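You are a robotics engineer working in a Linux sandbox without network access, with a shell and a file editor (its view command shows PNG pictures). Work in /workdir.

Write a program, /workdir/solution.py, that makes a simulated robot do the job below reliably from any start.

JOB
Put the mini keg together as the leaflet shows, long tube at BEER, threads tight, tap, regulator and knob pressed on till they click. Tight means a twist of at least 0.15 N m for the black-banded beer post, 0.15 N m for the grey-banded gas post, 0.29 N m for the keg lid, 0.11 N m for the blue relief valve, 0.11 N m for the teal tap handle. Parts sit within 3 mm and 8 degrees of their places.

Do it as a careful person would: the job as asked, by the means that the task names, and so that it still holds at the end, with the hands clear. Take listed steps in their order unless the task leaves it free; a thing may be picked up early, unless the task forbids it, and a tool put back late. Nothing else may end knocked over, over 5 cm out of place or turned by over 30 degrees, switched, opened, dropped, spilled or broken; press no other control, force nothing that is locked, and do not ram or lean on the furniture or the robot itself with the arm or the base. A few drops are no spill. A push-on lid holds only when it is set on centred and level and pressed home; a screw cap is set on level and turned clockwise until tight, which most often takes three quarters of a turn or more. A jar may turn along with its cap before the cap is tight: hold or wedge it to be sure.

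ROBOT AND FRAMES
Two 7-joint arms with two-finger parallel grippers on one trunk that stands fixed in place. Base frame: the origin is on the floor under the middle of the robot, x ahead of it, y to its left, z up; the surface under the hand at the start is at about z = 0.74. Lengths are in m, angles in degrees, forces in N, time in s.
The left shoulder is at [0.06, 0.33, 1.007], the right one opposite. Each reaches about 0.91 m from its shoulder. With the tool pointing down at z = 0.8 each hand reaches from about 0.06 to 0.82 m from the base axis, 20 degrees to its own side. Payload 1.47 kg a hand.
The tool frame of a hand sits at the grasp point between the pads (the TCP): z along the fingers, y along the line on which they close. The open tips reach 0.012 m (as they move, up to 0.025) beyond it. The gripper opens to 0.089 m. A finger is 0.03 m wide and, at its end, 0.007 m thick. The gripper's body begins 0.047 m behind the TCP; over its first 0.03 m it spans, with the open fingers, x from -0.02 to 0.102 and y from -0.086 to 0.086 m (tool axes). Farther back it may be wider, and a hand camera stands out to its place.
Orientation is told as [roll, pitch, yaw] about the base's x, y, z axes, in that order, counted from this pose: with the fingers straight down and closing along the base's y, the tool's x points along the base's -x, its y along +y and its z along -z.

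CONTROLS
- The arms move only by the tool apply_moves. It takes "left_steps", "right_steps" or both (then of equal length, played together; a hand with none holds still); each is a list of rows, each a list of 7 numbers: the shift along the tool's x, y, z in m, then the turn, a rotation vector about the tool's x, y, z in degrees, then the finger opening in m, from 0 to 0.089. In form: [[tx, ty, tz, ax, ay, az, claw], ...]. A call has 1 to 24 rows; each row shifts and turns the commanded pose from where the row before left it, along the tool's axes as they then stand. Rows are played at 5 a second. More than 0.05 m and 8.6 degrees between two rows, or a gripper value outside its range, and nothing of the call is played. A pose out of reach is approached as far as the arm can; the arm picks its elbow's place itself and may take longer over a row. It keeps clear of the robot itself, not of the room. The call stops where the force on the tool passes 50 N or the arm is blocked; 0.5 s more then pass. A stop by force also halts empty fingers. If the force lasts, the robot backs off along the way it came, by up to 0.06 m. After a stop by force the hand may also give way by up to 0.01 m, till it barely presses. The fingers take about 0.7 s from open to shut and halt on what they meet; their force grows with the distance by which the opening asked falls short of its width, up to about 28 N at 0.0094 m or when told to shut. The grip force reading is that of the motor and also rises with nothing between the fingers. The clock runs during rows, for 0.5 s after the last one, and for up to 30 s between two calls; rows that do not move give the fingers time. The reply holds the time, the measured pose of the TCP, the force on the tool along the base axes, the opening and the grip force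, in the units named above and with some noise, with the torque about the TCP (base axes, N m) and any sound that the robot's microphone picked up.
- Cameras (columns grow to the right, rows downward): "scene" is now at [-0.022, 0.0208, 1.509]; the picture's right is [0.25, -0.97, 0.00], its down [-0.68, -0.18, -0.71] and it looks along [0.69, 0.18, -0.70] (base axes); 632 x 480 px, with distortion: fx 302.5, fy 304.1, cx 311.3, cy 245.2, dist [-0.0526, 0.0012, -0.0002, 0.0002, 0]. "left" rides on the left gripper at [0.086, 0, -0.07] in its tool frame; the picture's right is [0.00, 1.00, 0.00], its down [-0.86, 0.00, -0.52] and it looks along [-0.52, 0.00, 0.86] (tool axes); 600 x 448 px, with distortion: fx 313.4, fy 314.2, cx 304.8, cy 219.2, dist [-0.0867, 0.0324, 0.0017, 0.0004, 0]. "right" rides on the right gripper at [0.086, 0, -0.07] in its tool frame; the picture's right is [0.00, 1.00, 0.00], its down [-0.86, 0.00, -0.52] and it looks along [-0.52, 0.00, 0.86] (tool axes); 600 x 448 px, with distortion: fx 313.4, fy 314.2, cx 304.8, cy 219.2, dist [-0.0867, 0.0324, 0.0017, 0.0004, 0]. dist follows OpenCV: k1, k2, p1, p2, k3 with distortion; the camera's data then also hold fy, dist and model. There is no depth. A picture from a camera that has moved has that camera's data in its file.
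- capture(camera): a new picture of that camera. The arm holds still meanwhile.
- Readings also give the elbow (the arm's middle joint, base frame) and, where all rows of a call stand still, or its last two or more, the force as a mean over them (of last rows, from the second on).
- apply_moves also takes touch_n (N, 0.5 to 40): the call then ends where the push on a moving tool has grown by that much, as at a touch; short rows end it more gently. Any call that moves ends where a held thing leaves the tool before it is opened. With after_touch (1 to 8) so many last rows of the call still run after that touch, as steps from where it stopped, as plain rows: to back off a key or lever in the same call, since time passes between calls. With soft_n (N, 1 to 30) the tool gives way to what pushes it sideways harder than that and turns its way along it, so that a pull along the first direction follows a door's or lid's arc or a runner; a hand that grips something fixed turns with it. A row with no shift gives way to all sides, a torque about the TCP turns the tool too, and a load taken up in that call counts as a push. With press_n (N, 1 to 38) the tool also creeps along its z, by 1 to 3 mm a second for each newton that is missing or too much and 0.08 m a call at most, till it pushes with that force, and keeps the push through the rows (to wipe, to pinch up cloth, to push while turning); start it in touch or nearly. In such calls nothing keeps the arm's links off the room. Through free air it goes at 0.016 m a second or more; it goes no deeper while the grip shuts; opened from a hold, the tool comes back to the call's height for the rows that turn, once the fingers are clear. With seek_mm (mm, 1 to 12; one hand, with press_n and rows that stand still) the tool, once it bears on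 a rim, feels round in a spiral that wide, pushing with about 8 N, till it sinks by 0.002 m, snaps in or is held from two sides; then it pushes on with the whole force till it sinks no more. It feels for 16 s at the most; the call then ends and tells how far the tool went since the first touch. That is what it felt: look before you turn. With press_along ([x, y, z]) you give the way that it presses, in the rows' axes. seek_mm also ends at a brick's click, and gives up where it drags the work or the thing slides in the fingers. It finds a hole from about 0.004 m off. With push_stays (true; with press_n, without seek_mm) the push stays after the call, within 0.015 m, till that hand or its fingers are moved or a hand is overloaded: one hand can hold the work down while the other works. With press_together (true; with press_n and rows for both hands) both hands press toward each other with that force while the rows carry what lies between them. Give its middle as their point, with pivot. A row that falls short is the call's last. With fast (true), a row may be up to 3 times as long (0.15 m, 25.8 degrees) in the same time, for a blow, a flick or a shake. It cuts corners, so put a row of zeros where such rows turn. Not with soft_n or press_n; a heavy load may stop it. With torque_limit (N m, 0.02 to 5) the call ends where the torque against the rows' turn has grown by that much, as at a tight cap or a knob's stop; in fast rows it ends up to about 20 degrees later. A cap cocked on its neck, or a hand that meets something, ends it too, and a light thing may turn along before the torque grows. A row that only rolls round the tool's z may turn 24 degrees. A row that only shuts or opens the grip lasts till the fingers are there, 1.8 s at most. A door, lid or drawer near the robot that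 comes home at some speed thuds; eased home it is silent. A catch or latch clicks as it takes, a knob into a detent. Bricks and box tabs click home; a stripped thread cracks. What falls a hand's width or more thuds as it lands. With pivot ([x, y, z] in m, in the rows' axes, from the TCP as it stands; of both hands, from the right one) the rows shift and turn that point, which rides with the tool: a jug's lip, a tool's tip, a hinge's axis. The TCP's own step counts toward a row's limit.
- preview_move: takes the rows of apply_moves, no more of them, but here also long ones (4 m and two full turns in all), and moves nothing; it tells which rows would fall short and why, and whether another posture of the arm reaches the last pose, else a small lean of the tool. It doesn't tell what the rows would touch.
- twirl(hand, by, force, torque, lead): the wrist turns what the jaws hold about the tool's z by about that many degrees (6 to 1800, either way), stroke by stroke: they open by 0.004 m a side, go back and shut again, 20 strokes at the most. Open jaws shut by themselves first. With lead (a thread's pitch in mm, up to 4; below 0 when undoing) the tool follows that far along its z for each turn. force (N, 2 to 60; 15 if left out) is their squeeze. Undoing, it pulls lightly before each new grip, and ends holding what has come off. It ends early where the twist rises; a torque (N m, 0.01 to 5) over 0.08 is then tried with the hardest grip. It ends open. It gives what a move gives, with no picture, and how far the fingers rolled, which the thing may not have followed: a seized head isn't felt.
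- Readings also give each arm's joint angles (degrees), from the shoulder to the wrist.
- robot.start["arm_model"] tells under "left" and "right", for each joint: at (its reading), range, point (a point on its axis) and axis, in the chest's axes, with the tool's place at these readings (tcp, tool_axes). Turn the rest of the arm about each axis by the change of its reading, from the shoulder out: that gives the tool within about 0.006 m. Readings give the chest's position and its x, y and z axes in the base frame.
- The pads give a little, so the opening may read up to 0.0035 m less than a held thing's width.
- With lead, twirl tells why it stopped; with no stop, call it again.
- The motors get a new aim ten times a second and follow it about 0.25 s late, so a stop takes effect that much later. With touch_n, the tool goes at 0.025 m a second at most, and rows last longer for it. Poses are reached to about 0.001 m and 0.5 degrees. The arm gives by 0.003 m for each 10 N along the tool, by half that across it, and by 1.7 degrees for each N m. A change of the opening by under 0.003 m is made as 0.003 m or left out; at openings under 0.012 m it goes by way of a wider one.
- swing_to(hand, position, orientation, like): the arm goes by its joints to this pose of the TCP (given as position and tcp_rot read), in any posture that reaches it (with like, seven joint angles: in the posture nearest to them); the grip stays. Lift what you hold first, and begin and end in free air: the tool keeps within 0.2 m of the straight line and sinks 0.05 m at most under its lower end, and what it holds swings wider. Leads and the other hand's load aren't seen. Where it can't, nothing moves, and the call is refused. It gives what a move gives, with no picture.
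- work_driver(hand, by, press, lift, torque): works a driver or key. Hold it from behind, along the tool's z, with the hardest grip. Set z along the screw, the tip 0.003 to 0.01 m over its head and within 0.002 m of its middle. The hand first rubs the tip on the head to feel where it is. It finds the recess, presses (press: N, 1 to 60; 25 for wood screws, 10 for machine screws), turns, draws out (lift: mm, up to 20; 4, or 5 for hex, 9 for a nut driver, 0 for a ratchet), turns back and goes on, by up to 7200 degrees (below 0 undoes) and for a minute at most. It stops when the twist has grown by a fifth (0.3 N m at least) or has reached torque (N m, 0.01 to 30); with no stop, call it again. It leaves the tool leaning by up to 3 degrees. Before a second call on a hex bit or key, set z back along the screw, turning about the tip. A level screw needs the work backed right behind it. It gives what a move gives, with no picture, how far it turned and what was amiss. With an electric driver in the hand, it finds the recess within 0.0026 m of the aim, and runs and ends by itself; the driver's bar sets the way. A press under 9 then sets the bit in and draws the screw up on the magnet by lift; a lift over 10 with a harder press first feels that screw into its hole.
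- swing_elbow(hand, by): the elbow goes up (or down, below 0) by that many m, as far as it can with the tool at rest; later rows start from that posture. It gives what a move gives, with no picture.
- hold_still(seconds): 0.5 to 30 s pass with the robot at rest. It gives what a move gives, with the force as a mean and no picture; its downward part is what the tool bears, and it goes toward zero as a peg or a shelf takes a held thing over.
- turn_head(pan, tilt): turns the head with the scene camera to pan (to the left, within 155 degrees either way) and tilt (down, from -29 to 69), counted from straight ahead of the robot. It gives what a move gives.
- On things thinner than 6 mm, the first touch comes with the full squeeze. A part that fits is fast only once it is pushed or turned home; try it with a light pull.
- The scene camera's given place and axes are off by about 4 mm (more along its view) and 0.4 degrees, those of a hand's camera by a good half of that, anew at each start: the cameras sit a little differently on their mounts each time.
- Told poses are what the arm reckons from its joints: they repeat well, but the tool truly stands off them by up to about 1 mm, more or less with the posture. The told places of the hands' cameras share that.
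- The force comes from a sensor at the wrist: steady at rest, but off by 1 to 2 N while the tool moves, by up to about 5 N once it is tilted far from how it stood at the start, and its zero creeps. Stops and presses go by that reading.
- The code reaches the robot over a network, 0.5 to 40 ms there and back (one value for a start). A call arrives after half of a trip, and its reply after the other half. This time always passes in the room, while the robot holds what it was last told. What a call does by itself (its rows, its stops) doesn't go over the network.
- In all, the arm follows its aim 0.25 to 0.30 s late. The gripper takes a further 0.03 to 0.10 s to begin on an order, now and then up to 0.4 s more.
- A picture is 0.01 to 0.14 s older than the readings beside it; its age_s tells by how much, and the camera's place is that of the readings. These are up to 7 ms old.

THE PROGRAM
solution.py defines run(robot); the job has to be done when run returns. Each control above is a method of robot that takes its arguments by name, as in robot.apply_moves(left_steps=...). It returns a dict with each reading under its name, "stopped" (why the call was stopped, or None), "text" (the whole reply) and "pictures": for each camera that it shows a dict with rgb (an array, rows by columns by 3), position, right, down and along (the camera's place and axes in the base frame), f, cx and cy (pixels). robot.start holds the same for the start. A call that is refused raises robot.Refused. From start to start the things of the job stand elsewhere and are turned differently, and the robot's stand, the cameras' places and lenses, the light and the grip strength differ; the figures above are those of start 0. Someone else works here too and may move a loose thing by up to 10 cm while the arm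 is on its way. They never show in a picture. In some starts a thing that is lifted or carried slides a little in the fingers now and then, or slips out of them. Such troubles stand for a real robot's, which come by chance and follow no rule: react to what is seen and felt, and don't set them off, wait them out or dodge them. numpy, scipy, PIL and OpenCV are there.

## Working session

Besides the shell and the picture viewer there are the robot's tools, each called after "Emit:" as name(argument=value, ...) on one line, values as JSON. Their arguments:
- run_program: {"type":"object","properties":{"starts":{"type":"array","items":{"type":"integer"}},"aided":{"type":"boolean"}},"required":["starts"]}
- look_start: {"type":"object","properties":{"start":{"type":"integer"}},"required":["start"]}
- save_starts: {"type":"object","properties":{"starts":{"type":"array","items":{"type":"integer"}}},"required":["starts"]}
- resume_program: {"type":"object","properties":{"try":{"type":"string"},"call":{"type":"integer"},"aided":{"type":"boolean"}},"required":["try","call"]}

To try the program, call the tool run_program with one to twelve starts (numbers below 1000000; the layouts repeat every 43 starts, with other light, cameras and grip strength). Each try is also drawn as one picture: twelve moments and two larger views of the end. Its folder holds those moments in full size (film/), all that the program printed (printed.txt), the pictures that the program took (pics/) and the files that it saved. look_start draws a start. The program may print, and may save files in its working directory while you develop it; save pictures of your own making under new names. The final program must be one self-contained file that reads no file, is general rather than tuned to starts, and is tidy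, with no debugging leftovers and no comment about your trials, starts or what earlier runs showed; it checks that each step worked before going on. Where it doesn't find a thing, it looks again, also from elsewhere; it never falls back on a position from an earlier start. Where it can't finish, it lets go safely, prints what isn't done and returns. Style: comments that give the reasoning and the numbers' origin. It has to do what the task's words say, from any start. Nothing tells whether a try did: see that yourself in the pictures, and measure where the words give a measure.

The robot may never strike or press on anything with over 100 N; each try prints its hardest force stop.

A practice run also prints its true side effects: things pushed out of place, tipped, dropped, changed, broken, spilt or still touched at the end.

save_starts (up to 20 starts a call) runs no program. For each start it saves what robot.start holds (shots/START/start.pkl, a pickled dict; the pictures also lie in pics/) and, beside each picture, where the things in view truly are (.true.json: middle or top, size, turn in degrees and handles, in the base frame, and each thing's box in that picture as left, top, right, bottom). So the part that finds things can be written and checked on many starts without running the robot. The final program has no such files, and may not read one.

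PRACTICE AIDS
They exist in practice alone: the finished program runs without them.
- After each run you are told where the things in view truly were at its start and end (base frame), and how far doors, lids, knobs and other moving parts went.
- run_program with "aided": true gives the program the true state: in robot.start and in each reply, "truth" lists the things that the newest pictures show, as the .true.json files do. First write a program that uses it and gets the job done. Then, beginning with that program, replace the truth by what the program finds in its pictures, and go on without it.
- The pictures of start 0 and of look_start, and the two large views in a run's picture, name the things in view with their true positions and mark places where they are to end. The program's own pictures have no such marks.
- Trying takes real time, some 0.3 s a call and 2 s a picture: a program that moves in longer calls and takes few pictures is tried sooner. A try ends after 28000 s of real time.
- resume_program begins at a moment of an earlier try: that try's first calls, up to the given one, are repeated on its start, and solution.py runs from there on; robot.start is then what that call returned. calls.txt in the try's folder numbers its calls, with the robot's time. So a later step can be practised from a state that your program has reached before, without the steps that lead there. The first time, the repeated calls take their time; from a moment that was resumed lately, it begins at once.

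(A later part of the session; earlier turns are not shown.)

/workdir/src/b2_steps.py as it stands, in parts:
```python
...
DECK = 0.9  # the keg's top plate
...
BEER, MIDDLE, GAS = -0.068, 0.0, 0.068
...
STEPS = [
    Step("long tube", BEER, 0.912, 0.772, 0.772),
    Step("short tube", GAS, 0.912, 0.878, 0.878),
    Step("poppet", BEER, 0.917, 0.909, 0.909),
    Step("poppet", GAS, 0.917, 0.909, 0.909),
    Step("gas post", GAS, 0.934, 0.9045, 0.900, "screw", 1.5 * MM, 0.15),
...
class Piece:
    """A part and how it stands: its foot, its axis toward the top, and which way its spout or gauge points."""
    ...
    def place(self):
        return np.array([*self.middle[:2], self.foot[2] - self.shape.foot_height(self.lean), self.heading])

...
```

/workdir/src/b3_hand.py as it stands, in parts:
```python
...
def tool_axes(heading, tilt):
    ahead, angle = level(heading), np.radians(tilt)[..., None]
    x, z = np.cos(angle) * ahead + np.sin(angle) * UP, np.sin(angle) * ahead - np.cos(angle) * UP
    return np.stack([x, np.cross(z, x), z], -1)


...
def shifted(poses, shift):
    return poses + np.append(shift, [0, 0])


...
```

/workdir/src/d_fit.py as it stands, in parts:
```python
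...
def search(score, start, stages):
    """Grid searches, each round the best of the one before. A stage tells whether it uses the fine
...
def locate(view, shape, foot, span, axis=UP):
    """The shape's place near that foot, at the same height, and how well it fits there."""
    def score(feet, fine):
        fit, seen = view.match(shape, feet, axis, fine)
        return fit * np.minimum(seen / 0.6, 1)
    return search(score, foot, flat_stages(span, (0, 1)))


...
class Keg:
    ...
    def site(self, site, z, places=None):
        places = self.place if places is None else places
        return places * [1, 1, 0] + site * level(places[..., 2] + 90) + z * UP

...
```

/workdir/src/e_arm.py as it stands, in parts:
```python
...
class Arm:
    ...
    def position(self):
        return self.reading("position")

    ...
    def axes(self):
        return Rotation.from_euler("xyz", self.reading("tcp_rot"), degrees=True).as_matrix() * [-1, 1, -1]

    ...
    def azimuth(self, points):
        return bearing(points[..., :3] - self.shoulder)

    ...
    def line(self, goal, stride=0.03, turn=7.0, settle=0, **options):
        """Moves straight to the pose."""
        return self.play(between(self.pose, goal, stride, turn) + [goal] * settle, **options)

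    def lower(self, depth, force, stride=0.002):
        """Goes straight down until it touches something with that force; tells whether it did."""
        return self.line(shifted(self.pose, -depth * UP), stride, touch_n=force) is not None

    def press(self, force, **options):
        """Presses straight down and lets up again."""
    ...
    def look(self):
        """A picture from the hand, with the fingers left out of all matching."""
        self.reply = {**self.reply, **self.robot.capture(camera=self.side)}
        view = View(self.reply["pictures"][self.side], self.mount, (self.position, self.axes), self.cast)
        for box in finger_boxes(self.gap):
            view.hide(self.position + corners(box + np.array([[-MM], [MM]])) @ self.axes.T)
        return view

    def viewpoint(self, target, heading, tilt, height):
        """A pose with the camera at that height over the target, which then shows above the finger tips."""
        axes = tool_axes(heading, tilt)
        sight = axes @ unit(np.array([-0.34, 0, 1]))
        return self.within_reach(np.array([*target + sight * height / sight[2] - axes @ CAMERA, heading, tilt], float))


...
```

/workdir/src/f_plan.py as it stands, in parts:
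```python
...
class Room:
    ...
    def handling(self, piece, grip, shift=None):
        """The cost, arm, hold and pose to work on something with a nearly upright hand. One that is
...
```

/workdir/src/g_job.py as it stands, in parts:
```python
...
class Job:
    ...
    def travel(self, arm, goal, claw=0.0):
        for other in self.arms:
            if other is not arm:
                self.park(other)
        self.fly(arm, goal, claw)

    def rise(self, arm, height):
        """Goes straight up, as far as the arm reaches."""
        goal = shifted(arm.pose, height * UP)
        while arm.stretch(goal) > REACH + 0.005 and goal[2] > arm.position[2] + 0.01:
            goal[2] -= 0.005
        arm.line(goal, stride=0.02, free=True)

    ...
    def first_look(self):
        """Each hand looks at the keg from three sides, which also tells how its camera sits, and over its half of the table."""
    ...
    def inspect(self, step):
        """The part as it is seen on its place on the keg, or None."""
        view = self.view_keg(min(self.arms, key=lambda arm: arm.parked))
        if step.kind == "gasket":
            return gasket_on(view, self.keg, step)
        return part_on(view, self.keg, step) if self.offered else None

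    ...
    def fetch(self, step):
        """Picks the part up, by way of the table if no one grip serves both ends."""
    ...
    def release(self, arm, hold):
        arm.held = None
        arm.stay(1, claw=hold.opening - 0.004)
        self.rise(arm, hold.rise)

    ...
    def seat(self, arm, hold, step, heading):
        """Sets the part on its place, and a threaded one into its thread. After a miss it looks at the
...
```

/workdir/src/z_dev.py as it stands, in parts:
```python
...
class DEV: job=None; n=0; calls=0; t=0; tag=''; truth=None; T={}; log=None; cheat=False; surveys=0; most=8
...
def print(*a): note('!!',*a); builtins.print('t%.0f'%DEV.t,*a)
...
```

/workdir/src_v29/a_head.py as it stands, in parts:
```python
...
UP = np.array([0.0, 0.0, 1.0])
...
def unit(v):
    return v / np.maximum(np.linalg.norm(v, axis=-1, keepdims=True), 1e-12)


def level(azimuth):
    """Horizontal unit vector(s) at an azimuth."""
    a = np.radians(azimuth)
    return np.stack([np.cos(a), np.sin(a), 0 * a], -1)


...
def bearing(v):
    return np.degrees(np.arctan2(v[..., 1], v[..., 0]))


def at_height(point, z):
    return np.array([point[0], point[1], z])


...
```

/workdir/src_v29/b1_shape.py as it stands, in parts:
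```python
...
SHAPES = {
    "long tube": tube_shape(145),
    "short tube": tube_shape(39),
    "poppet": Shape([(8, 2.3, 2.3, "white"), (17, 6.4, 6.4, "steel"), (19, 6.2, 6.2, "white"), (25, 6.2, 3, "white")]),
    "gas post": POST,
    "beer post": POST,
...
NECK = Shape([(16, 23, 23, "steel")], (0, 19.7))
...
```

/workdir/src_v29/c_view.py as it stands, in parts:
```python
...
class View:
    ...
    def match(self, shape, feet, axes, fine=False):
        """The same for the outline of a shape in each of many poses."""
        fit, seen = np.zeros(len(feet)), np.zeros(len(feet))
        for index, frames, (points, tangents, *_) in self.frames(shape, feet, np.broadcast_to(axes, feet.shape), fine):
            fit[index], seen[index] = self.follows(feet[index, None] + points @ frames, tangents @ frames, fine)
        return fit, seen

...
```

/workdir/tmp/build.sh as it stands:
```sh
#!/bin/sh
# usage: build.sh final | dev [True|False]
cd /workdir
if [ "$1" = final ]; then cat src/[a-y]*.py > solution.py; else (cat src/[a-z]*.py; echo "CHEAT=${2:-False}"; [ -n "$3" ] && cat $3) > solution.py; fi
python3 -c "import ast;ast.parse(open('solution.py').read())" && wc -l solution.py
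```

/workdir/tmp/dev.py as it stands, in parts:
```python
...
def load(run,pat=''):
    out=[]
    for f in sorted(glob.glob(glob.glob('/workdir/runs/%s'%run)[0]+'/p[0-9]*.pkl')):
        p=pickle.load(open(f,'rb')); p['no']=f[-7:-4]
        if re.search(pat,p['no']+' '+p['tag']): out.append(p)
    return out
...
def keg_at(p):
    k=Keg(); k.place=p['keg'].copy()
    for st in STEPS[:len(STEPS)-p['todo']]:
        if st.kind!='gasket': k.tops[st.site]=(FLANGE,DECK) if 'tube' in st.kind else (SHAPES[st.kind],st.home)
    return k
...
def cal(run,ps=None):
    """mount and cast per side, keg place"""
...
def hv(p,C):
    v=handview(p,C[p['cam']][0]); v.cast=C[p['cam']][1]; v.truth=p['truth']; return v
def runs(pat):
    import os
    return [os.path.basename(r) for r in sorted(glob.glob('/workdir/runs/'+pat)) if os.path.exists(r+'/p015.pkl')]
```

View /workdir/tmp/a.png

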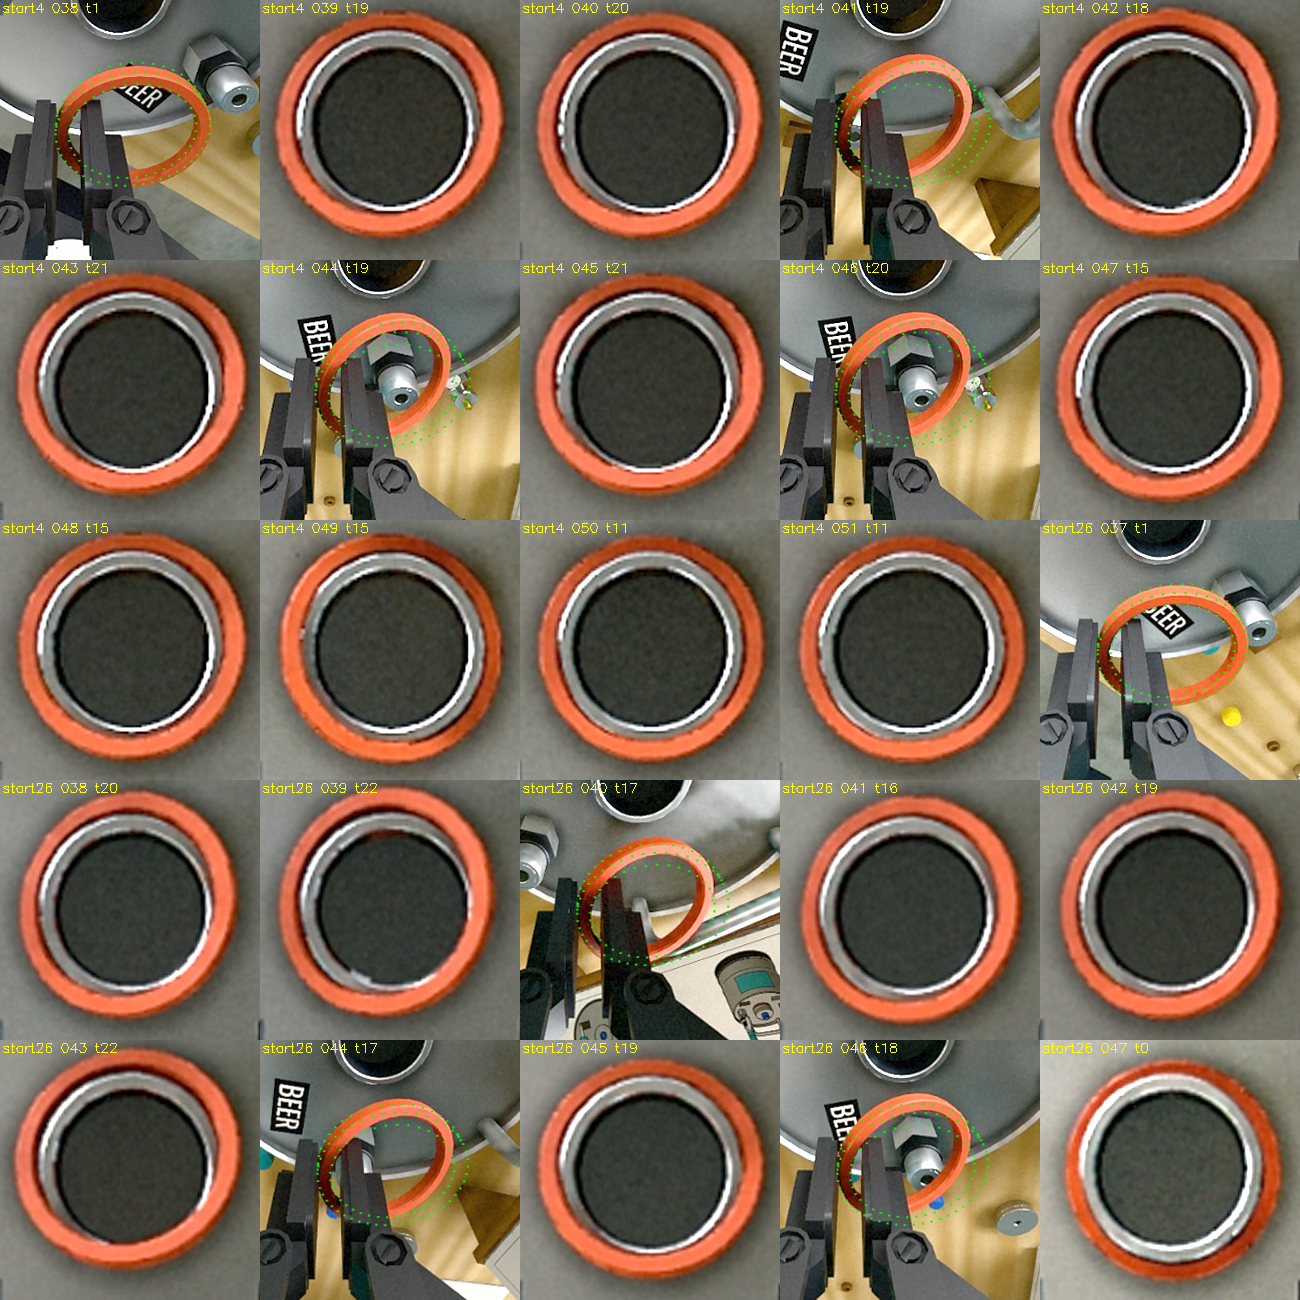

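```bash
cd /workdir; cat > tmp/t60.py <<'EOF'
exec(open('/workdir/tmp/dev.py').read())
for run in runs('025*')+runs('026*'):
    ps=load(run); out=[]
    for p in ps[10:]:
        t=[t for t in p['truth'] or [] if t['name']=='lid gasket']
        out.append('%s %s %s'%(p['no'],p['tag'],(t[0]['centre'],t[0]['tilt']) if t else None))
    print(run,[o for o in out if 'None' not in o][-4:])
EOF
python3 tmp/t60.py; awk '/== plan gasket/{f=1} /== plan lid/{f=0} f' runs/026_start3/log.txt | head -12 | cut -c1-200; grep -n -i "gasket" runs/026_start3/printed.txt | head -5 | cut -c1-200; ls runs/026_start3 | head -30; for s in 26 7 8 10 11 12; do echo "-- $s"; awk '/== plan gasket/{f=1} /== plan lid/{f=0} f' runs/030_start$s/log.txt | grep -E "lower|press n8|TRUE|FINISH|sight:" | cut -c1-150 | head -12; done
```

```text
025_start13 ['026 sweep long tube ([0.469, -0.109, 0.743], 0)', '027 sweep long tube ([0.469, -0.109, 0.743], 0)', '028 sweep long tube ([0.469, -0.109, 0.743], 0)', '029 sweep long tube ([0.469, -0.109, 0.743], 0)']
025_start19 ['030 sweep long tube ([0.417, 0.093, 0.743], 0)', '031 sweep long tube ([0.417, 0.093, 0.743], 0)', '032 sweep long tube ([0.417, 0.093, 0.743], 0)', '033 sweep long tube ([0.417, 0.093, 0.743], 0)']
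025_start25 ['022 approach long tube ([0.375, 0.292, 0.743], 0)', '023 approach long tube ([0.375, 0.292, 0.743], 0)', '024 approach long tube ([0.375, 0.292, 0.743], 0)', '025 approach long tube ([0.375, 0.292, 0.743], 0)']
025_start3 ['031 sweep long tube ([0.384, 0.222, 0.743], 0)', '032 sweep long tube ([0.384, 0.222, 0.743], 0)', '033 sweep long tube ([0.384, 0.222, 0.743], 0)', '034 sweep long tube ([0.384, 0.222, 0.743], 0)']
026_start13 ['038 sweep long tube ([0.467, -0.108, 0.743], 0)', '039 sweep long tube ([0.467, -0.108, 0.743], 0)', '040 sweep long tube ([0.467, -0.108, 0.743], 0)', '041 sweep long tube ([0.467, -0.108, 0.743], 0)']
026_start19 ['038 sweep long tube ([0.417, 0.092, 0.743], 0)', '039 sweep long tube ([0.417, 0.092, 0.743], 0)', '040 sweep long tube ([0.417, 0.092, 0.743], 0)', '041 sweep long tube ([0.417, 0.092, 0.743], 0)']
026_start25 ['039 sweep long tube ([0.448, 0.273, 0.743], 0)', '040 sweep long tube ([0.448, 0.273, 0.743], 0)', '041 sweep long tube ([0.448, 0.273, 0.743], 0)', '042 sweep long tube ([0.448, 0.273, 0.743], 0)']
026_start3 ['039 sweep long tube ([0.386, 0.222, 0.743], 0)', '040 sweep long tube ([0.386, 0.222, 0.743], 0)', '041 sweep long tube ([0.386, 0.222, 0.743], 0)', '042 sweep long tube ([0.386, 0.222, 0.743], 0)']
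== plan gasket right cost 1.9 tilt 0 width 58 pick [ 0.385   0.221   0.7622 37.5     0.    ] place [ 0.5503  0.0504  0.9232 37.5     0.    ]
#36 t57.1 l fly n12 fast=1.0 0.3398 0.5804 1.0999 h29.9 t-0.1 F0.1,0.1,-0.1  g0.0/22 q3=-40 q7=5 
#37 t61.7 r fly n20 fast=1.0 0.3857 0.2213 0.7965 h37.3 t-0.1 F-0.1,0.1,0.2  g72.0/0 q3=18 q7=30 
#38   pic 016 approach gasket
      confirm err [0.  0.7 0. ] nose None moved 0.0
#39 t64.1 r descend n9 touch_=5.0 0.3855 0.2214 0.7615 h37.3 t-0.1 F-0.1,0.0,0.0  g72.0/0 q3=17 q7=31 
#40 t65.3 r grasp n1  0.3859 0.2216 0.7625 h37.3 t0.0 F0.6,0.2,2.3  g52.4/1 q3=17 q7=31 
#41 t66.2 r rise n2  0.3857 0.2215 0.7965 h37.3 t-0.1 F-0.2,0.3,0.2  g52.0/0 q3=17 q7=30 
#42 t69.6 r fly n14  0.5213 0.0280 0.9863 h37.6 t-0.0 F-0.1,0.3,-0.2  g52.0/0 q3=15 q7=4 
#43   pic 017 sight gasket
      sight: in hand moved [0. 0. 0.] lean -0.0 0.0 keg moved [0. 0.] site [0.3 0.2] 
#44 t71.9 r set_on n8  0.5508 0.0512 0.9447 h37.7 t-0.0 F-0.2,0.1,0.0  g52.0/0 q3=15 q7=5 
calls.txt
film
film.png
log.txt
p001.pkl
p002.pkl
p003.pkl
p004.pkl
p005.pkl
p006.pkl
p007.pkl
p008.pkl
p009.pkl
p010.pkl
p011.pkl
p012.pkl
p013.pkl
p014.pkl
p015.pkl
p016.pkl
p017.pkl
p018.pkl
p019.pkl
p020.pkl
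p021.pkl
p022.pkl
p023.pkl
p024.pkl
p025.pkl
p026.pkl
-- 26
      sight: in hand moved [-0.5  0.  -0. ] lean -0.5 0.0 keg moved [0. 0.] site [0.9 0.2] true-believed [ 0.3 -0.3 -0. ] tilt 1
#189 t351.9 l lower n6 touch_=7.0 0.6343 0.0190 0.9406 h45.2 t-0.5 F-1.7,1.1,4.7  g9.5/23 q3=20 q7=80 
      TRUE [ 1.9  0.3 -3. ] tilt 20 yaw 160.0
#195 t365.9 l lower n19 touch_=7.0 0.6484 -0.0006 0.9290 h-30.1 t0.1 F0.1,-2.5,0.4  g51.2/1 q3=25 q7=7 row 19: 
#196 t368.0 l press n8 press_=10.0 0.6489 -0.0005 0.9276 h-30.1 t0.5 F-2.6,-0.9,9.8 T0.08,0.03,-0.02 g52.9/5 q3=25 q7=7 
      FINISH gasket True
      TRUE [ 1.8  1.4 -1. ] tilt 22 yaw 158.0
      sight: in hand moved [1.  0.  2.3] lean -0.0 0.0 keg moved [ 1.2 -0.1] site [0.1 0.1] true-believed [ -1.4  -1.9 -11.1] tilt 17
#211 t394.1 r lower n5 touch_=7.0 0.6368 -0.0191 0.9409 h144.8 t-0.1 F-0.6,2.7,2.2  g10.0/23 q3=18 q7=-111 
      FINISH gasket False
      TRUE [ 1.5 -0.4 -1. ] tilt 16 yaw 165.0
#217 t407.4 r lower n19 touch_=7.0 0.6489 -0.0005 0.9384 h-44.8 t0.1 F-2.2,-1.3,0.6  g52.0/1 q3=-4 q7=73 row 14: 
-- 7
      sight: in hand moved [-1.5  0.   0. ] lean -0.1 0.0 keg moved [-0.4 -0.1] site [ 0.3 -0.2] true-believed [0.4 0.1 0.3] tilt 1
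#200 t391.5 l lower n6 touch_=7.0 0.5633 0.0202 0.9418 h-30.2 t-0.0 F-1.9,2.0,5.0  g9.7/28 q3=-33 q7=-9 
      TRUE [ 0.7 -1.  -2. ] tilt 19 yaw 143.0
      sight: in hand moved [-1.6  0.   1.1] lean 25.5 0.0 keg moved [-0.3 -0.5] site [0.  0.1] true-believed [ -0.3  -2.  -15.2] tilt 18
#212 t413.4 l lower n18 touch_=2.5 0.5367 0.0149 0.9437 h44.8 t0.0 F0.6,1.0,0.3  g9.9/28 q3=-40 q7=67 row 17: 
      TRUE [-0.2 -1.3 -2. ] tilt 20 yaw 139.0
      sight: in hand moved [-1.5  0.   0.3] lean 23.5 0.0 keg moved [-0.1 -0.6] site [0.  0.2] true-believed [ -0.9  -0.9 -13.5] tilt 16
#227 t437.6 l lower n18 touch_=2.5 0.5380 0.0164 0.9424 h38.9 t0.0 F0.2,0.5,0.5  g9.7/28 q3=-15 q7=68 row 18: 
      TRUE [-0.5 -1.2 -3. ] tilt 19 yaw 138.0
#235 t452.3 l lower n19 touch_=7.0 0.5493 0.0012 0.9431 h75.0 t10.1 F-2.2,1.2,1.9  g51.5/1 q3=-18 q7=110 row 14: 
#236 t454.5 l press n8 press_=10.0 0.5496 0.0011 0.9429 h74.9 t10.0 F-4.9,2.9,10.0 T0.05,0.32,-0.04 g52.0/4 q3=-18 q7=110 
      FINISH gasket False
-- 8
      sight: in hand moved [-0.6  0.   0. ] lean -0.0 0.0 keg moved [-0.6  0.7] site [ 0.5 -0.2] true-believed [ 0.8 -0.1  1. ] tilt 0
#193 t363.1 l lower n6 touch_=7.0 0.6131 0.0214 0.9413 h-30.0 t0.1 F-1.4,0.9,3.1  g9.3/28 q3=-5 q7=-2 
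      TRUE [ 0.9 -1.2 -2. ] tilt 16 yaw 165.0
#199 t375.8 l lower n19 touch_=7.0 0.5989 0.0004 0.9382 h-90.1 t-0.2 F-2.7,0.6,0.1  g51.6/1 q3=-0 q7=-59 row 14: 
#200 t378.0 l press n8 press_=10.0 0.5992 0.0005 0.9294 h-90.2 t0.2 F-5.8,1.4,8.0 T-0.02,-0.03,-0.01 g52.8/5 q3=-0 q7=-59 
      FINISH gasket True
      TRUE [ 1.2 -1.3 -1. ] tilt 15 yaw 165.0
-- 10
      sight: in hand moved [-0.4  0.  -0. ] lean 0.0 0.0 keg moved [-0.1 -0.4] site [0.5 0.2] true-believed [ 0.5 -0.1  0.3] tilt 1
#190 t357.7 l lower n6 touch_=7.0 0.5620 0.0712 0.9410 h-29.8 t-0.0 F0.4,0.4,0.2  g9.6/28 q3=13 q7=0 row 6: 
      TRUE [-0.1  0.1  0. ] tilt 16 yaw -75.0
#196 t369.9 l lower n19 touch_=7.0 0.5476 0.0502 0.9424 h-75.1 t-0.0 F-1.3,0.4,1.3  g51.1/1 q3=13 q7=-42 row 14: 
#197 t372.1 l press n8 press_=10.0 0.5486 0.0499 0.9405 h-75.2 t0.2 F-2.3,-0.1,7.3 T-0.08,0.26,-0.02 g51.4/3 q3=13 q7=-42 
      FINISH gasket False
      TRUE [ 0.1 -0.7 -1. ] tilt 12 yaw -74.0
#203 t386.3 l lower n19 touch_=7.0 0.5494 0.0503 0.9286 h-105.0 t-0.1 F-0.5,0.8,4.3  g51.1/2 q3=13 q7=-72 
#204 t388.4 l press n8 press_=10.0 0.5492 0.0504 0.9283 h-105.0 t0.0 F-1.4,2.3,10.1 T0.01,0.36,-0.03 g52.2/3 q3=13 q7=-72 
      FINISH gasket True
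      TRUE [-0.9  0.2  0. ] tilt 0 yaw -73.0
-- 11
      sight: in hand moved [-0.1  0.  -0. ] lean 1.0 0.0 keg moved [ 0.2 -0.1] site [0.4 0.7] true-believed [ 0.2 -1.3  1.6] tilt 0
#236 t452.5 l lower n6 touch_=7.0 0.6609 0.1201 0.9410 h-22.4 t1.1 F-1.7,0.9,5.9  g9.4/27 q3=3 q7=-2 
      TRUE [ 0.6  2.6 -1. ] tilt 17 yaw -116.0
#242 t466.1 l lower n19 touch_=7.0 0.6494 0.0971 0.9374 h-90.1 t0.0 F-1.1,0.1,1.0  g51.1/1 q3=10 q7=-65 row 16: 
#243 t468.3 l press n8 press_=10.0 0.6505 0.0971 0.9359 h-90.0 t0.1 F-4.2,1.5,9.0 T0.08,0.27,0.03 g52.6/5 q3=10 q7=-65 
      FINISH gasket False
      TRUE [-0.2  3.4  0. ] tilt 0 yaw -115.0
#249 t482.3 l lower n19 touch_=7.0 0.6506 0.0978 0.9278 h-14.9 t0.0 F-1.0,0.4,4.1  g51.5/0 q3=3 q7=8 
#250 t484.5 l press n8 press_=10.0 0.6511 0.0974 0.9277 h-14.7 t0.3 F-1.5,1.0,9.3 T0.11,0.13,0.01 g51.1/2 q3=3 q7=8 
      FINISH gasket True
      TRUE [0.8 3.4 0. ] tilt 0 yaw -115.0
-- 12
      sight: in hand moved [-0.6  0.   0. ] lean -0.1 0.0 keg moved [ 0.6 -0.6] site [ 0.8 -0.2] true-believed [ 1.6 -0.9  1. ] tilt 1
#216 t405.4 l lower n6 touch_=7.0 0.5624 0.0215 0.9404 h-29.9 t0.1 F-1.1,0.7,3.1  g8.8/28 q3=-5 q7=0 
      TRUE [ 2.3 -2.1 -3. ] tilt 16 yaw 159.0
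#222 t418.7 l lower n19 touch_=7.0 0.5489 0.0021 0.9280 h-60.0 t-0.1 F-1.0,1.1,4.6  g51.2/1 q3=-5 q7=-28 
#223 t420.8 l press n8 press_=10.0 0.5489 0.0020 0.9277 h-60.0 t-0.1 F-3.7,2.5,9.5 T0.00,0.22,-0.06 g51.5/2 q3=-5 q7=-28 
      FINISH gasket True
      TRUE [ 0.7 -2.   0. ] tilt 0 yaw 161.0
```

```bash
cd /workdir; cat > tmp/t61.py <<'EOF'
exec(open('/workdir/tmp/dev.py').read())
G=SHAPES['gasket']
for run in sum([runs(a) for a in sys.argv[1:]],[]):
    C=cal(run); out=[]
    for p in load(run,'view_keg gasket'):
        if p['held']: continue
        v=hv(p,C); k=keg_at(p); t=[t for t in p['truth'] if t['name']=='lid gasket']
        if not t or t[0]['centre'][2]<0.9: continue
        foot,f=locate(v,NECK,k.site(0,DECK),0.003)
        def posed(x):
            return foot+np.column_stack([x[:,:2],0.029*np.sin(np.radians(x[:,2]))]),unit(UP+np.tan(np.radians(x[:,2:3]))*level(x[:,3]))
        r=[]
        for lean,st in ((0,0),(15,180)):
            b,s=search(lambda x,fine:v.match(G,*posed(x),fine)[0],np.array([0,0,lean,0.]),[(False,(0.003,0.0005),(0.003,0.0005),(lean*0.27,4),(st,15)),(True,(0.0005,0.00025),(0.0005,0.00025),(lean*0.13,2),(st/12,7.5))])
            r.append((b,s))
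        off=np.array(t[0]['centre'])-foot
        print(run,p['no'],'true',t[0]['tilt'],'z%.3f'%t[0]['centre'][2],'flat %.2f tilted %.2f lean %.0f to %.0f'%(r[0][1],r[1][1],r[1][0][2],r[1][0][3]),'off',(r[1][0][:2]*1000).round(1),'%.0f'%bearing(r[1][0]),'neck %.2f'%f,((foot-k.site(0,DECK))*1000).round(1)[:2],'' if (r[0][1]>r[1][1])==(t[0]['tilt']<5) else 'WRONG')
EOF
python3 tmp/t61.py '030*' '029*' '028*'
```

```text
030_start10 037 true 16 z0.912 flat 0.68 tilted 0.73 lean 15 to 22 off [-0.5 -0.8] -124 neck 0.74 [0.9 1. ] 
030_start10 038 true 12 z0.910 flat 0.66 tilted 0.72 lean 13 to -15 off [-0.8 -0.2] -162 neck 0.75 [ 0.1 -0.1] 
030_start10 039 true 0 z0.903 flat 0.62 tilted 0.63 lean 13 to 98 off [-0.8 -1. ] -127 neck 0.71 [0.3 0.6] WRONG
030_start11 051 true 17 z0.911 flat 0.68 tilted 0.74 lean 17 to -15 off [-0.8  0.2] 162 neck 0.75 [0.5 1. ] 
030_start11 052 true 0 z0.903 flat 0.65 tilted 0.65 lean 9 to -68 off [-0.2  0.5] 117 neck 0.74 [0.  1.8] WRONG
030_start11 053 true 0 z0.903 flat 0.65 tilted 0.65 lean 9 to 165 off [0.2 0. ] 0 neck 0.73 [0.5 1.5] WRONG
030_start12 047 true 16 z0.911 flat 0.68 tilted 0.73 lean 17 to 15 off [-0.5 -0.8] -124 neck 0.72 [0.6 0.7] 
030_start12 048 true 0 z0.903 flat 0.60 tilted 0.62 lean 9 to -52 off [-2. -1.] -153 neck 0.70 [ 0.8 -0.1] WRONG
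030_start26 038 true 20 z0.913 flat 0.73 tilted 0.77 lean 21 to 52 off [0.2 0. ] 0 neck 0.76 [0.3 0.4] 
030_start26 039 true 22 z0.913 flat 0.71 tilted 0.78 lean 21 to 60 off [1.  1.2] 51 neck 0.70 [ 0.5 -0.1] 
030_start26 041 true 16 z0.912 flat 0.75 tilted 0.79 lean 17 to 52 off [-0.2 -0.2] -135 neck 0.80 [-0.5  0.2] 
030_start26 042 true 19 z0.912 flat 0.73 tilted 0.78 lean 19 to 60 off [ 0.  -0.5] -90 neck 0.78 [0.7 0. ] 
030_start26 043 true 22 z0.914 flat 0.69 tilted 0.78 lean 21 to 22 off [1.8 0.5] 16 neck 0.73 [0.5 0.4] 
030_start26 045 true 19 z0.912 flat 0.72 tilted 0.77 lean 21 to 8 off [-0.5  0. ] 180 neck 0.77 [0.  0.2] 
030_start26 047 true 0 z0.903 flat 0.69 tilted 0.69 lean 9 to -45 off [-0.8 -0.2] -162 neck 0.74 [-0.3 -0.2] 
030_start26 048 true 0 z0.903 flat 0.69 tilted 0.70 lean 9 to 90 off [-0.8 -1.2] -121 neck 0.73 [-0.1  0.1] WRONG
030_start4 039 true 19 z0.912 flat 0.74 tilted 0.78 lean 21 to 22 off [-0.5  0. ] 180 neck 0.79 [0.9 0.2] 
030_start4 040 true 20 z0.913 flat 0.72 tilted 0.78 lean 21 to 38 off [-0.2  0. ] 180 neck 0.76 [0.3 0.1] 
030_start4 042 true 18 z0.913 flat 0.74 tilted 0.77 lean 13 to 45 off [1. 0.] 0 neck 0.76 [0.5 0.9] 
030_start4 043 true 21 z0.913 flat 0.72 tilted 0.77 lean 21 to 15 off [ 0.  -0.5] -90 neck 0.76 [0.6 0. ] 
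030_start4 045 true 21 z0.913 flat 0.70 tilted 0.77 lean 21 to 15 off [ 0.5 -0.5] -45 neck 0.75 [0.5 0.7] 
030_start4 047 true 15 z0.912 flat 0.71 tilted 0.78 lean 13 to 22 off [-0.5  0. ] 180 neck 0.79 [0.3 0.5] 
030_start4 048 true 15 z0.912 flat 0.72 tilted 0.78 lean 13 to 30 off [-0.5 -0.5] -135 neck 0.79 [0.6 0.2] 
030_start4 049 true 15 z0.911 flat 0.70 tilted 0.76 lean 13 to -52 off [-0.2  0.2] 135 neck 0.76 [0.1 0. ] 
030_start4 050 true 11 z0.909 flat 0.71 tilted 0.77 lean 11 to 15 off [-0.2  0. ] 180 neck 0.77 [0.4 0. ] 
030_start4 051 true 11 z0.909 flat 0.71 tilted 0.76 lean 13 to 8 off [-0.5 -0.2] -153 neck 0.77 [ 0.3 -0.1] 
030_start7 039 true 19 z0.912 flat 0.67 tilted 0.73 lean 17 to -30 off [-0.5  0. ] 180 neck 0.75 [ 0.6 -0.2] 
030_start7 041 true 20 z0.912 flat 0.66 tilted 0.72 lean 17 to -30 off [-0.5  0. ] 180 neck 0.75 [0.4 0.4] 
030_start7 043 true 19 z0.912 flat 0.67 tilted 0.73 lean 17 to -22 off [-0.5  0. ] 180 neck 0.75 [0.6 0.3] 
030_start7 044 true 17 z0.911 flat 0.65 tilted 0.72 lean 15 to -15 off [-0.8  0. ] 180 neck 0.76 [ 0.1 -0.6] 
030_start7 045 true 0 z0.903 flat 0.63 tilted 0.66 lean 11 to -98 off [0.  0.5] 90 neck 0.73 [-0.4  0.8] WRONG
030_start8 037 true 16 z0.912 flat 0.70 tilted 0.75 lean 15 to 8 off [-0.5 -0.2] -153 neck 0.74 [0.8 0.3] 
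030_start8 038 true 15 z0.911 flat 0.68 tilted 0.73 lean 17 to 0 off [-0.5 -0.2] -153 neck 0.75 [ 0.2 -0.3] 
030_start9 049 true 0 z0.903 flat 0.59 tilted 0.66 lean 9 to 75 off [-1.8 -2. ] -131 neck 0.73 [0.9 0.4] WRONG
030_start9 050 true 0 z0.903 flat 0.63 tilted 0.67 lean 9 to 82 off [-1.8 -2.3] -128 neck 0.70 [1.2 0.1] WRONG
029_start0 045 true 0 z0.903 flat 0.66 tilted 0.67 lean 9 to -38 off [-2.  -0.8] -159 neck 0.73 [0.3 0.5] WRONG
029_start0 046 true 0 z0.903 flat 0.60 tilted 0.67 lean 9 to 30 off [-2.  -1.2] -148 neck 0.72 [0.2 0.8] WRONG
029_start1 037 true 0 z0.903 flat 0.63 tilted 0.67 lean 13 to 98 off [-0.8 -1. ] -127 neck 0.73 [0.6 0.6] WRONG
029_start1 038 true 0 z0.903 flat 0.64 tilted 0.64 lean 9 to 135 off [-1.  -1.8] -120 neck 0.71 [0.8 0. ] WRONG
029_start13 037 true 0 z0.903 flat 0.63 tilted 0.65 lean 9 to 60 off [-0.5 -0.2] -153 neck 0.70 [1.1 0.3] WRONG
029_start13 038 true 0 z0.903 flat 0.65 tilted 0.65 lean 9 to -120 off [0.  0.5] 90 neck 0.73 [0.2 0.5] WRONG
029_start21 049 true 15 z0.911 flat 0.72 tilted 0.78 lean 13 to -15 off [-0.5  0. ] 180 neck 0.76 [0.4 0.2] 
029_start21 050 true 14 z0.910 flat 0.71 tilted 0.77 lean 13 to -8 off [-0.5  0. ] 180 neck 0.75 [0. 0.] 
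029_start21 067 true 13 z0.910 flat 0.71 tilted 0.77 lean 13 to -15 off [-0.5  0. ] 180 neck 0.75 [0.2 0. ] 
029_start21 084 true 0 z0.903 flat 0.67 tilted 0.68 lean 9 to -30 off [-1.5  0.2] 171 neck 0.72 [0.  0.4] WRONG
029_start26 049 true 0 z0.903 flat 0.69 tilted 0.70 lean 11 to 60 off [-1.  -1.2] -129 neck 0.76 [0.3 0.2] WRONG
029_start26 050 true 0 z0.903 flat 0.71 tilted 0.70 lean 9 to -45 off [-0.8 -0.2] -162 neck 0.75 [-0.2 -0.1] 
029_start3 051 true 24 z0.914 flat 0.46 tilted 0.47 lean 21 to 120 off [ 1.5 -2.3] -56 neck 0.57 [ 0.2 -0.5] 
029_start3 053 true 0 z0.903 flat 0.63 tilted 0.64 lean 13 to 90 off [-1.  -0.8] -143 neck 0.71 [0.4 0.8] WRONG
029_start3 070 true 0 z0.903 flat 0.62 tilted 0.63 lean 9 to 82 off [-1.5 -1.2] -140 neck 0.70 [0.6 0.4] WRONG
029_start6 048 true 15 z0.912 flat 0.72 tilted 0.77 lean 11 to 45 off [-0.2 -0.2] -135 neck 0.78 [-0.7 -0.8] 
029_start6 049 true 13 z0.911 flat 0.68 tilted 0.75 lean 13 to -38 off [-0.5  0.2] 153 neck 0.76 [ 0.6 -0.6] 
029_start6 066 true 0 z0.903 flat 0.66 tilted 0.67 lean 11 to -45 off [-0.2  0.8] 108 neck 0.75 [-0.9  0.2] WRONG
029_start6 083 true 0 z0.903 flat 0.65 tilted 0.68 lean 9 to -105 off [0.  0.5] 90 neck 0.73 [0.3 0. ] WRONG
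028_start19 040 true 13 z0.911 flat 0.70 tilted 0.77 lean 13 to 68 off [-0.2 -0.5] -117 neck 0.75 [0.5 0.1] 
028_start2 037 true 19 z0.912 flat 0.68 tilted 0.72 lean 17 to 52 off [-0.2 -0.5] -117 neck 0.73 [0.8 0.4] 
028_start25 036 true 0 z0.903 flat 0.60 tilted 0.62 lean 9 to -90 off [-1.2 -0.8] -149 neck 0.70 [0.1 0.1] WRONG
028_start5 037 true 15 z0.910 flat 0.69 tilted 0.75 lean 11 to 45 off [-0.2 -0.5] -117 neck 0.74 [ 0.2 -0.2] 
```

```bash
cd /workdir; cat > tmp/x1.py <<'EOF'

def gtruth(job,tag,heading=None):
    t=[t for t in DEV.truth or [] if t['name']=='lid gasket']; k=[t for t in DEV.truth or [] if t['name']=='mini keg']
    if k: DEV.kc=np.array(k[0]['centre'])
    if not t: return print(tag,'unseen')
    d=(np.array(t[0]['centre'])-at_height(DEV.kc,0.903))*1000
    if heading is not None: d[:2]=(tool_axes(heading,0.).T@d)[:2]
    print(tag,d.round(1),'tilt',t[0]['tilt']); return t[0]['tilt']
def oblique(job,arm):
    target=job.keg.site(MIDDLE,DECK+0.01)
    job.travel(arm,arm.viewpoint(target,arm.azimuth(target),50.,0.16)); return arm.look()
def wipe(job,step,gasket,force):
    out=-unit(at_height(gasket.axis,0))
    cost,arm,hold,pose=job.room.handling(Piece('poppet',job.keg.site(MIDDLE,step.entry+0.002)+0.024*out),(0,0),0.008*out)
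    print('wipe',arm.side,'cost %.1f'%cost,pose[3:],'out %.0f'%bearing(out))
    job.travel(arm,shifted(pose,0.03*UP))
    arm.lower(0.034,3); z0=arm.position[2]
    arm.line(shifted(arm.pose,0.0078*out),0.001,settle=4,press_n=force,press_along=(arm.axes.T@-UP).tolist()); z1=arm.position[2]
    arm.press(10)
    print('  tips at',np.round((np.array([z0,z1,arm.position[2]])-pose[2]+0.018)*1000,1),'r %.1f'%((arm.position-pose[:3])@out*1000+17))
    job.rise(arm,0.03)
def exp(job):
    job.first_look(); step=STEPS[6]; job.steps=[step]
    k=[t for t in DEV.truth or [] if t['name']=='mini keg']
    for f in sorted(os.listdir('.')):
        if f.endswith('.pkl'):
            for t in pickle.load(open(f,'rb'))['truth']:
                if t['name']=='mini keg': DEV.kc=np.array(t['centre'])
    move=job.fetch(step); arm,hold=move.arm,move.hold
    job.seat(arm,hold,step,move.place[3])
    h=arm.pose[3]; A=tool_axes(h,0.).T
    arm.look(); gtruth(job,'touch',h)
    print('  believed',(A@(arm.load.foot-DEV.kc)*1000).round(1)[:2],'target',(A@(DEV.target-DEV.kc)*1000).round(1)[:2],'labels',(A@(job.keg.site(0,0)-DEV.kc)*1000).round(1)[:2],'z %.4f'%arm.load.foot[2],'h %.0f'%h,'in hand',(hold.piece.foot*1000).round(1))
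    job.release(arm,hold)
    for force in (5,8,12):
        oblique(job,arm)
        piece=job.inspect(step); tilt=gtruth(job,'on')
        if not piece or not tilt: break
        wipe(job,step,piece,force)
    else:
        oblique(job,arm); gtruth(job,'on')
Job.run=exp
EOF
sh tmp/build.sh dev 2 tmp/x1.py
```

```text
2176 solution.py
```

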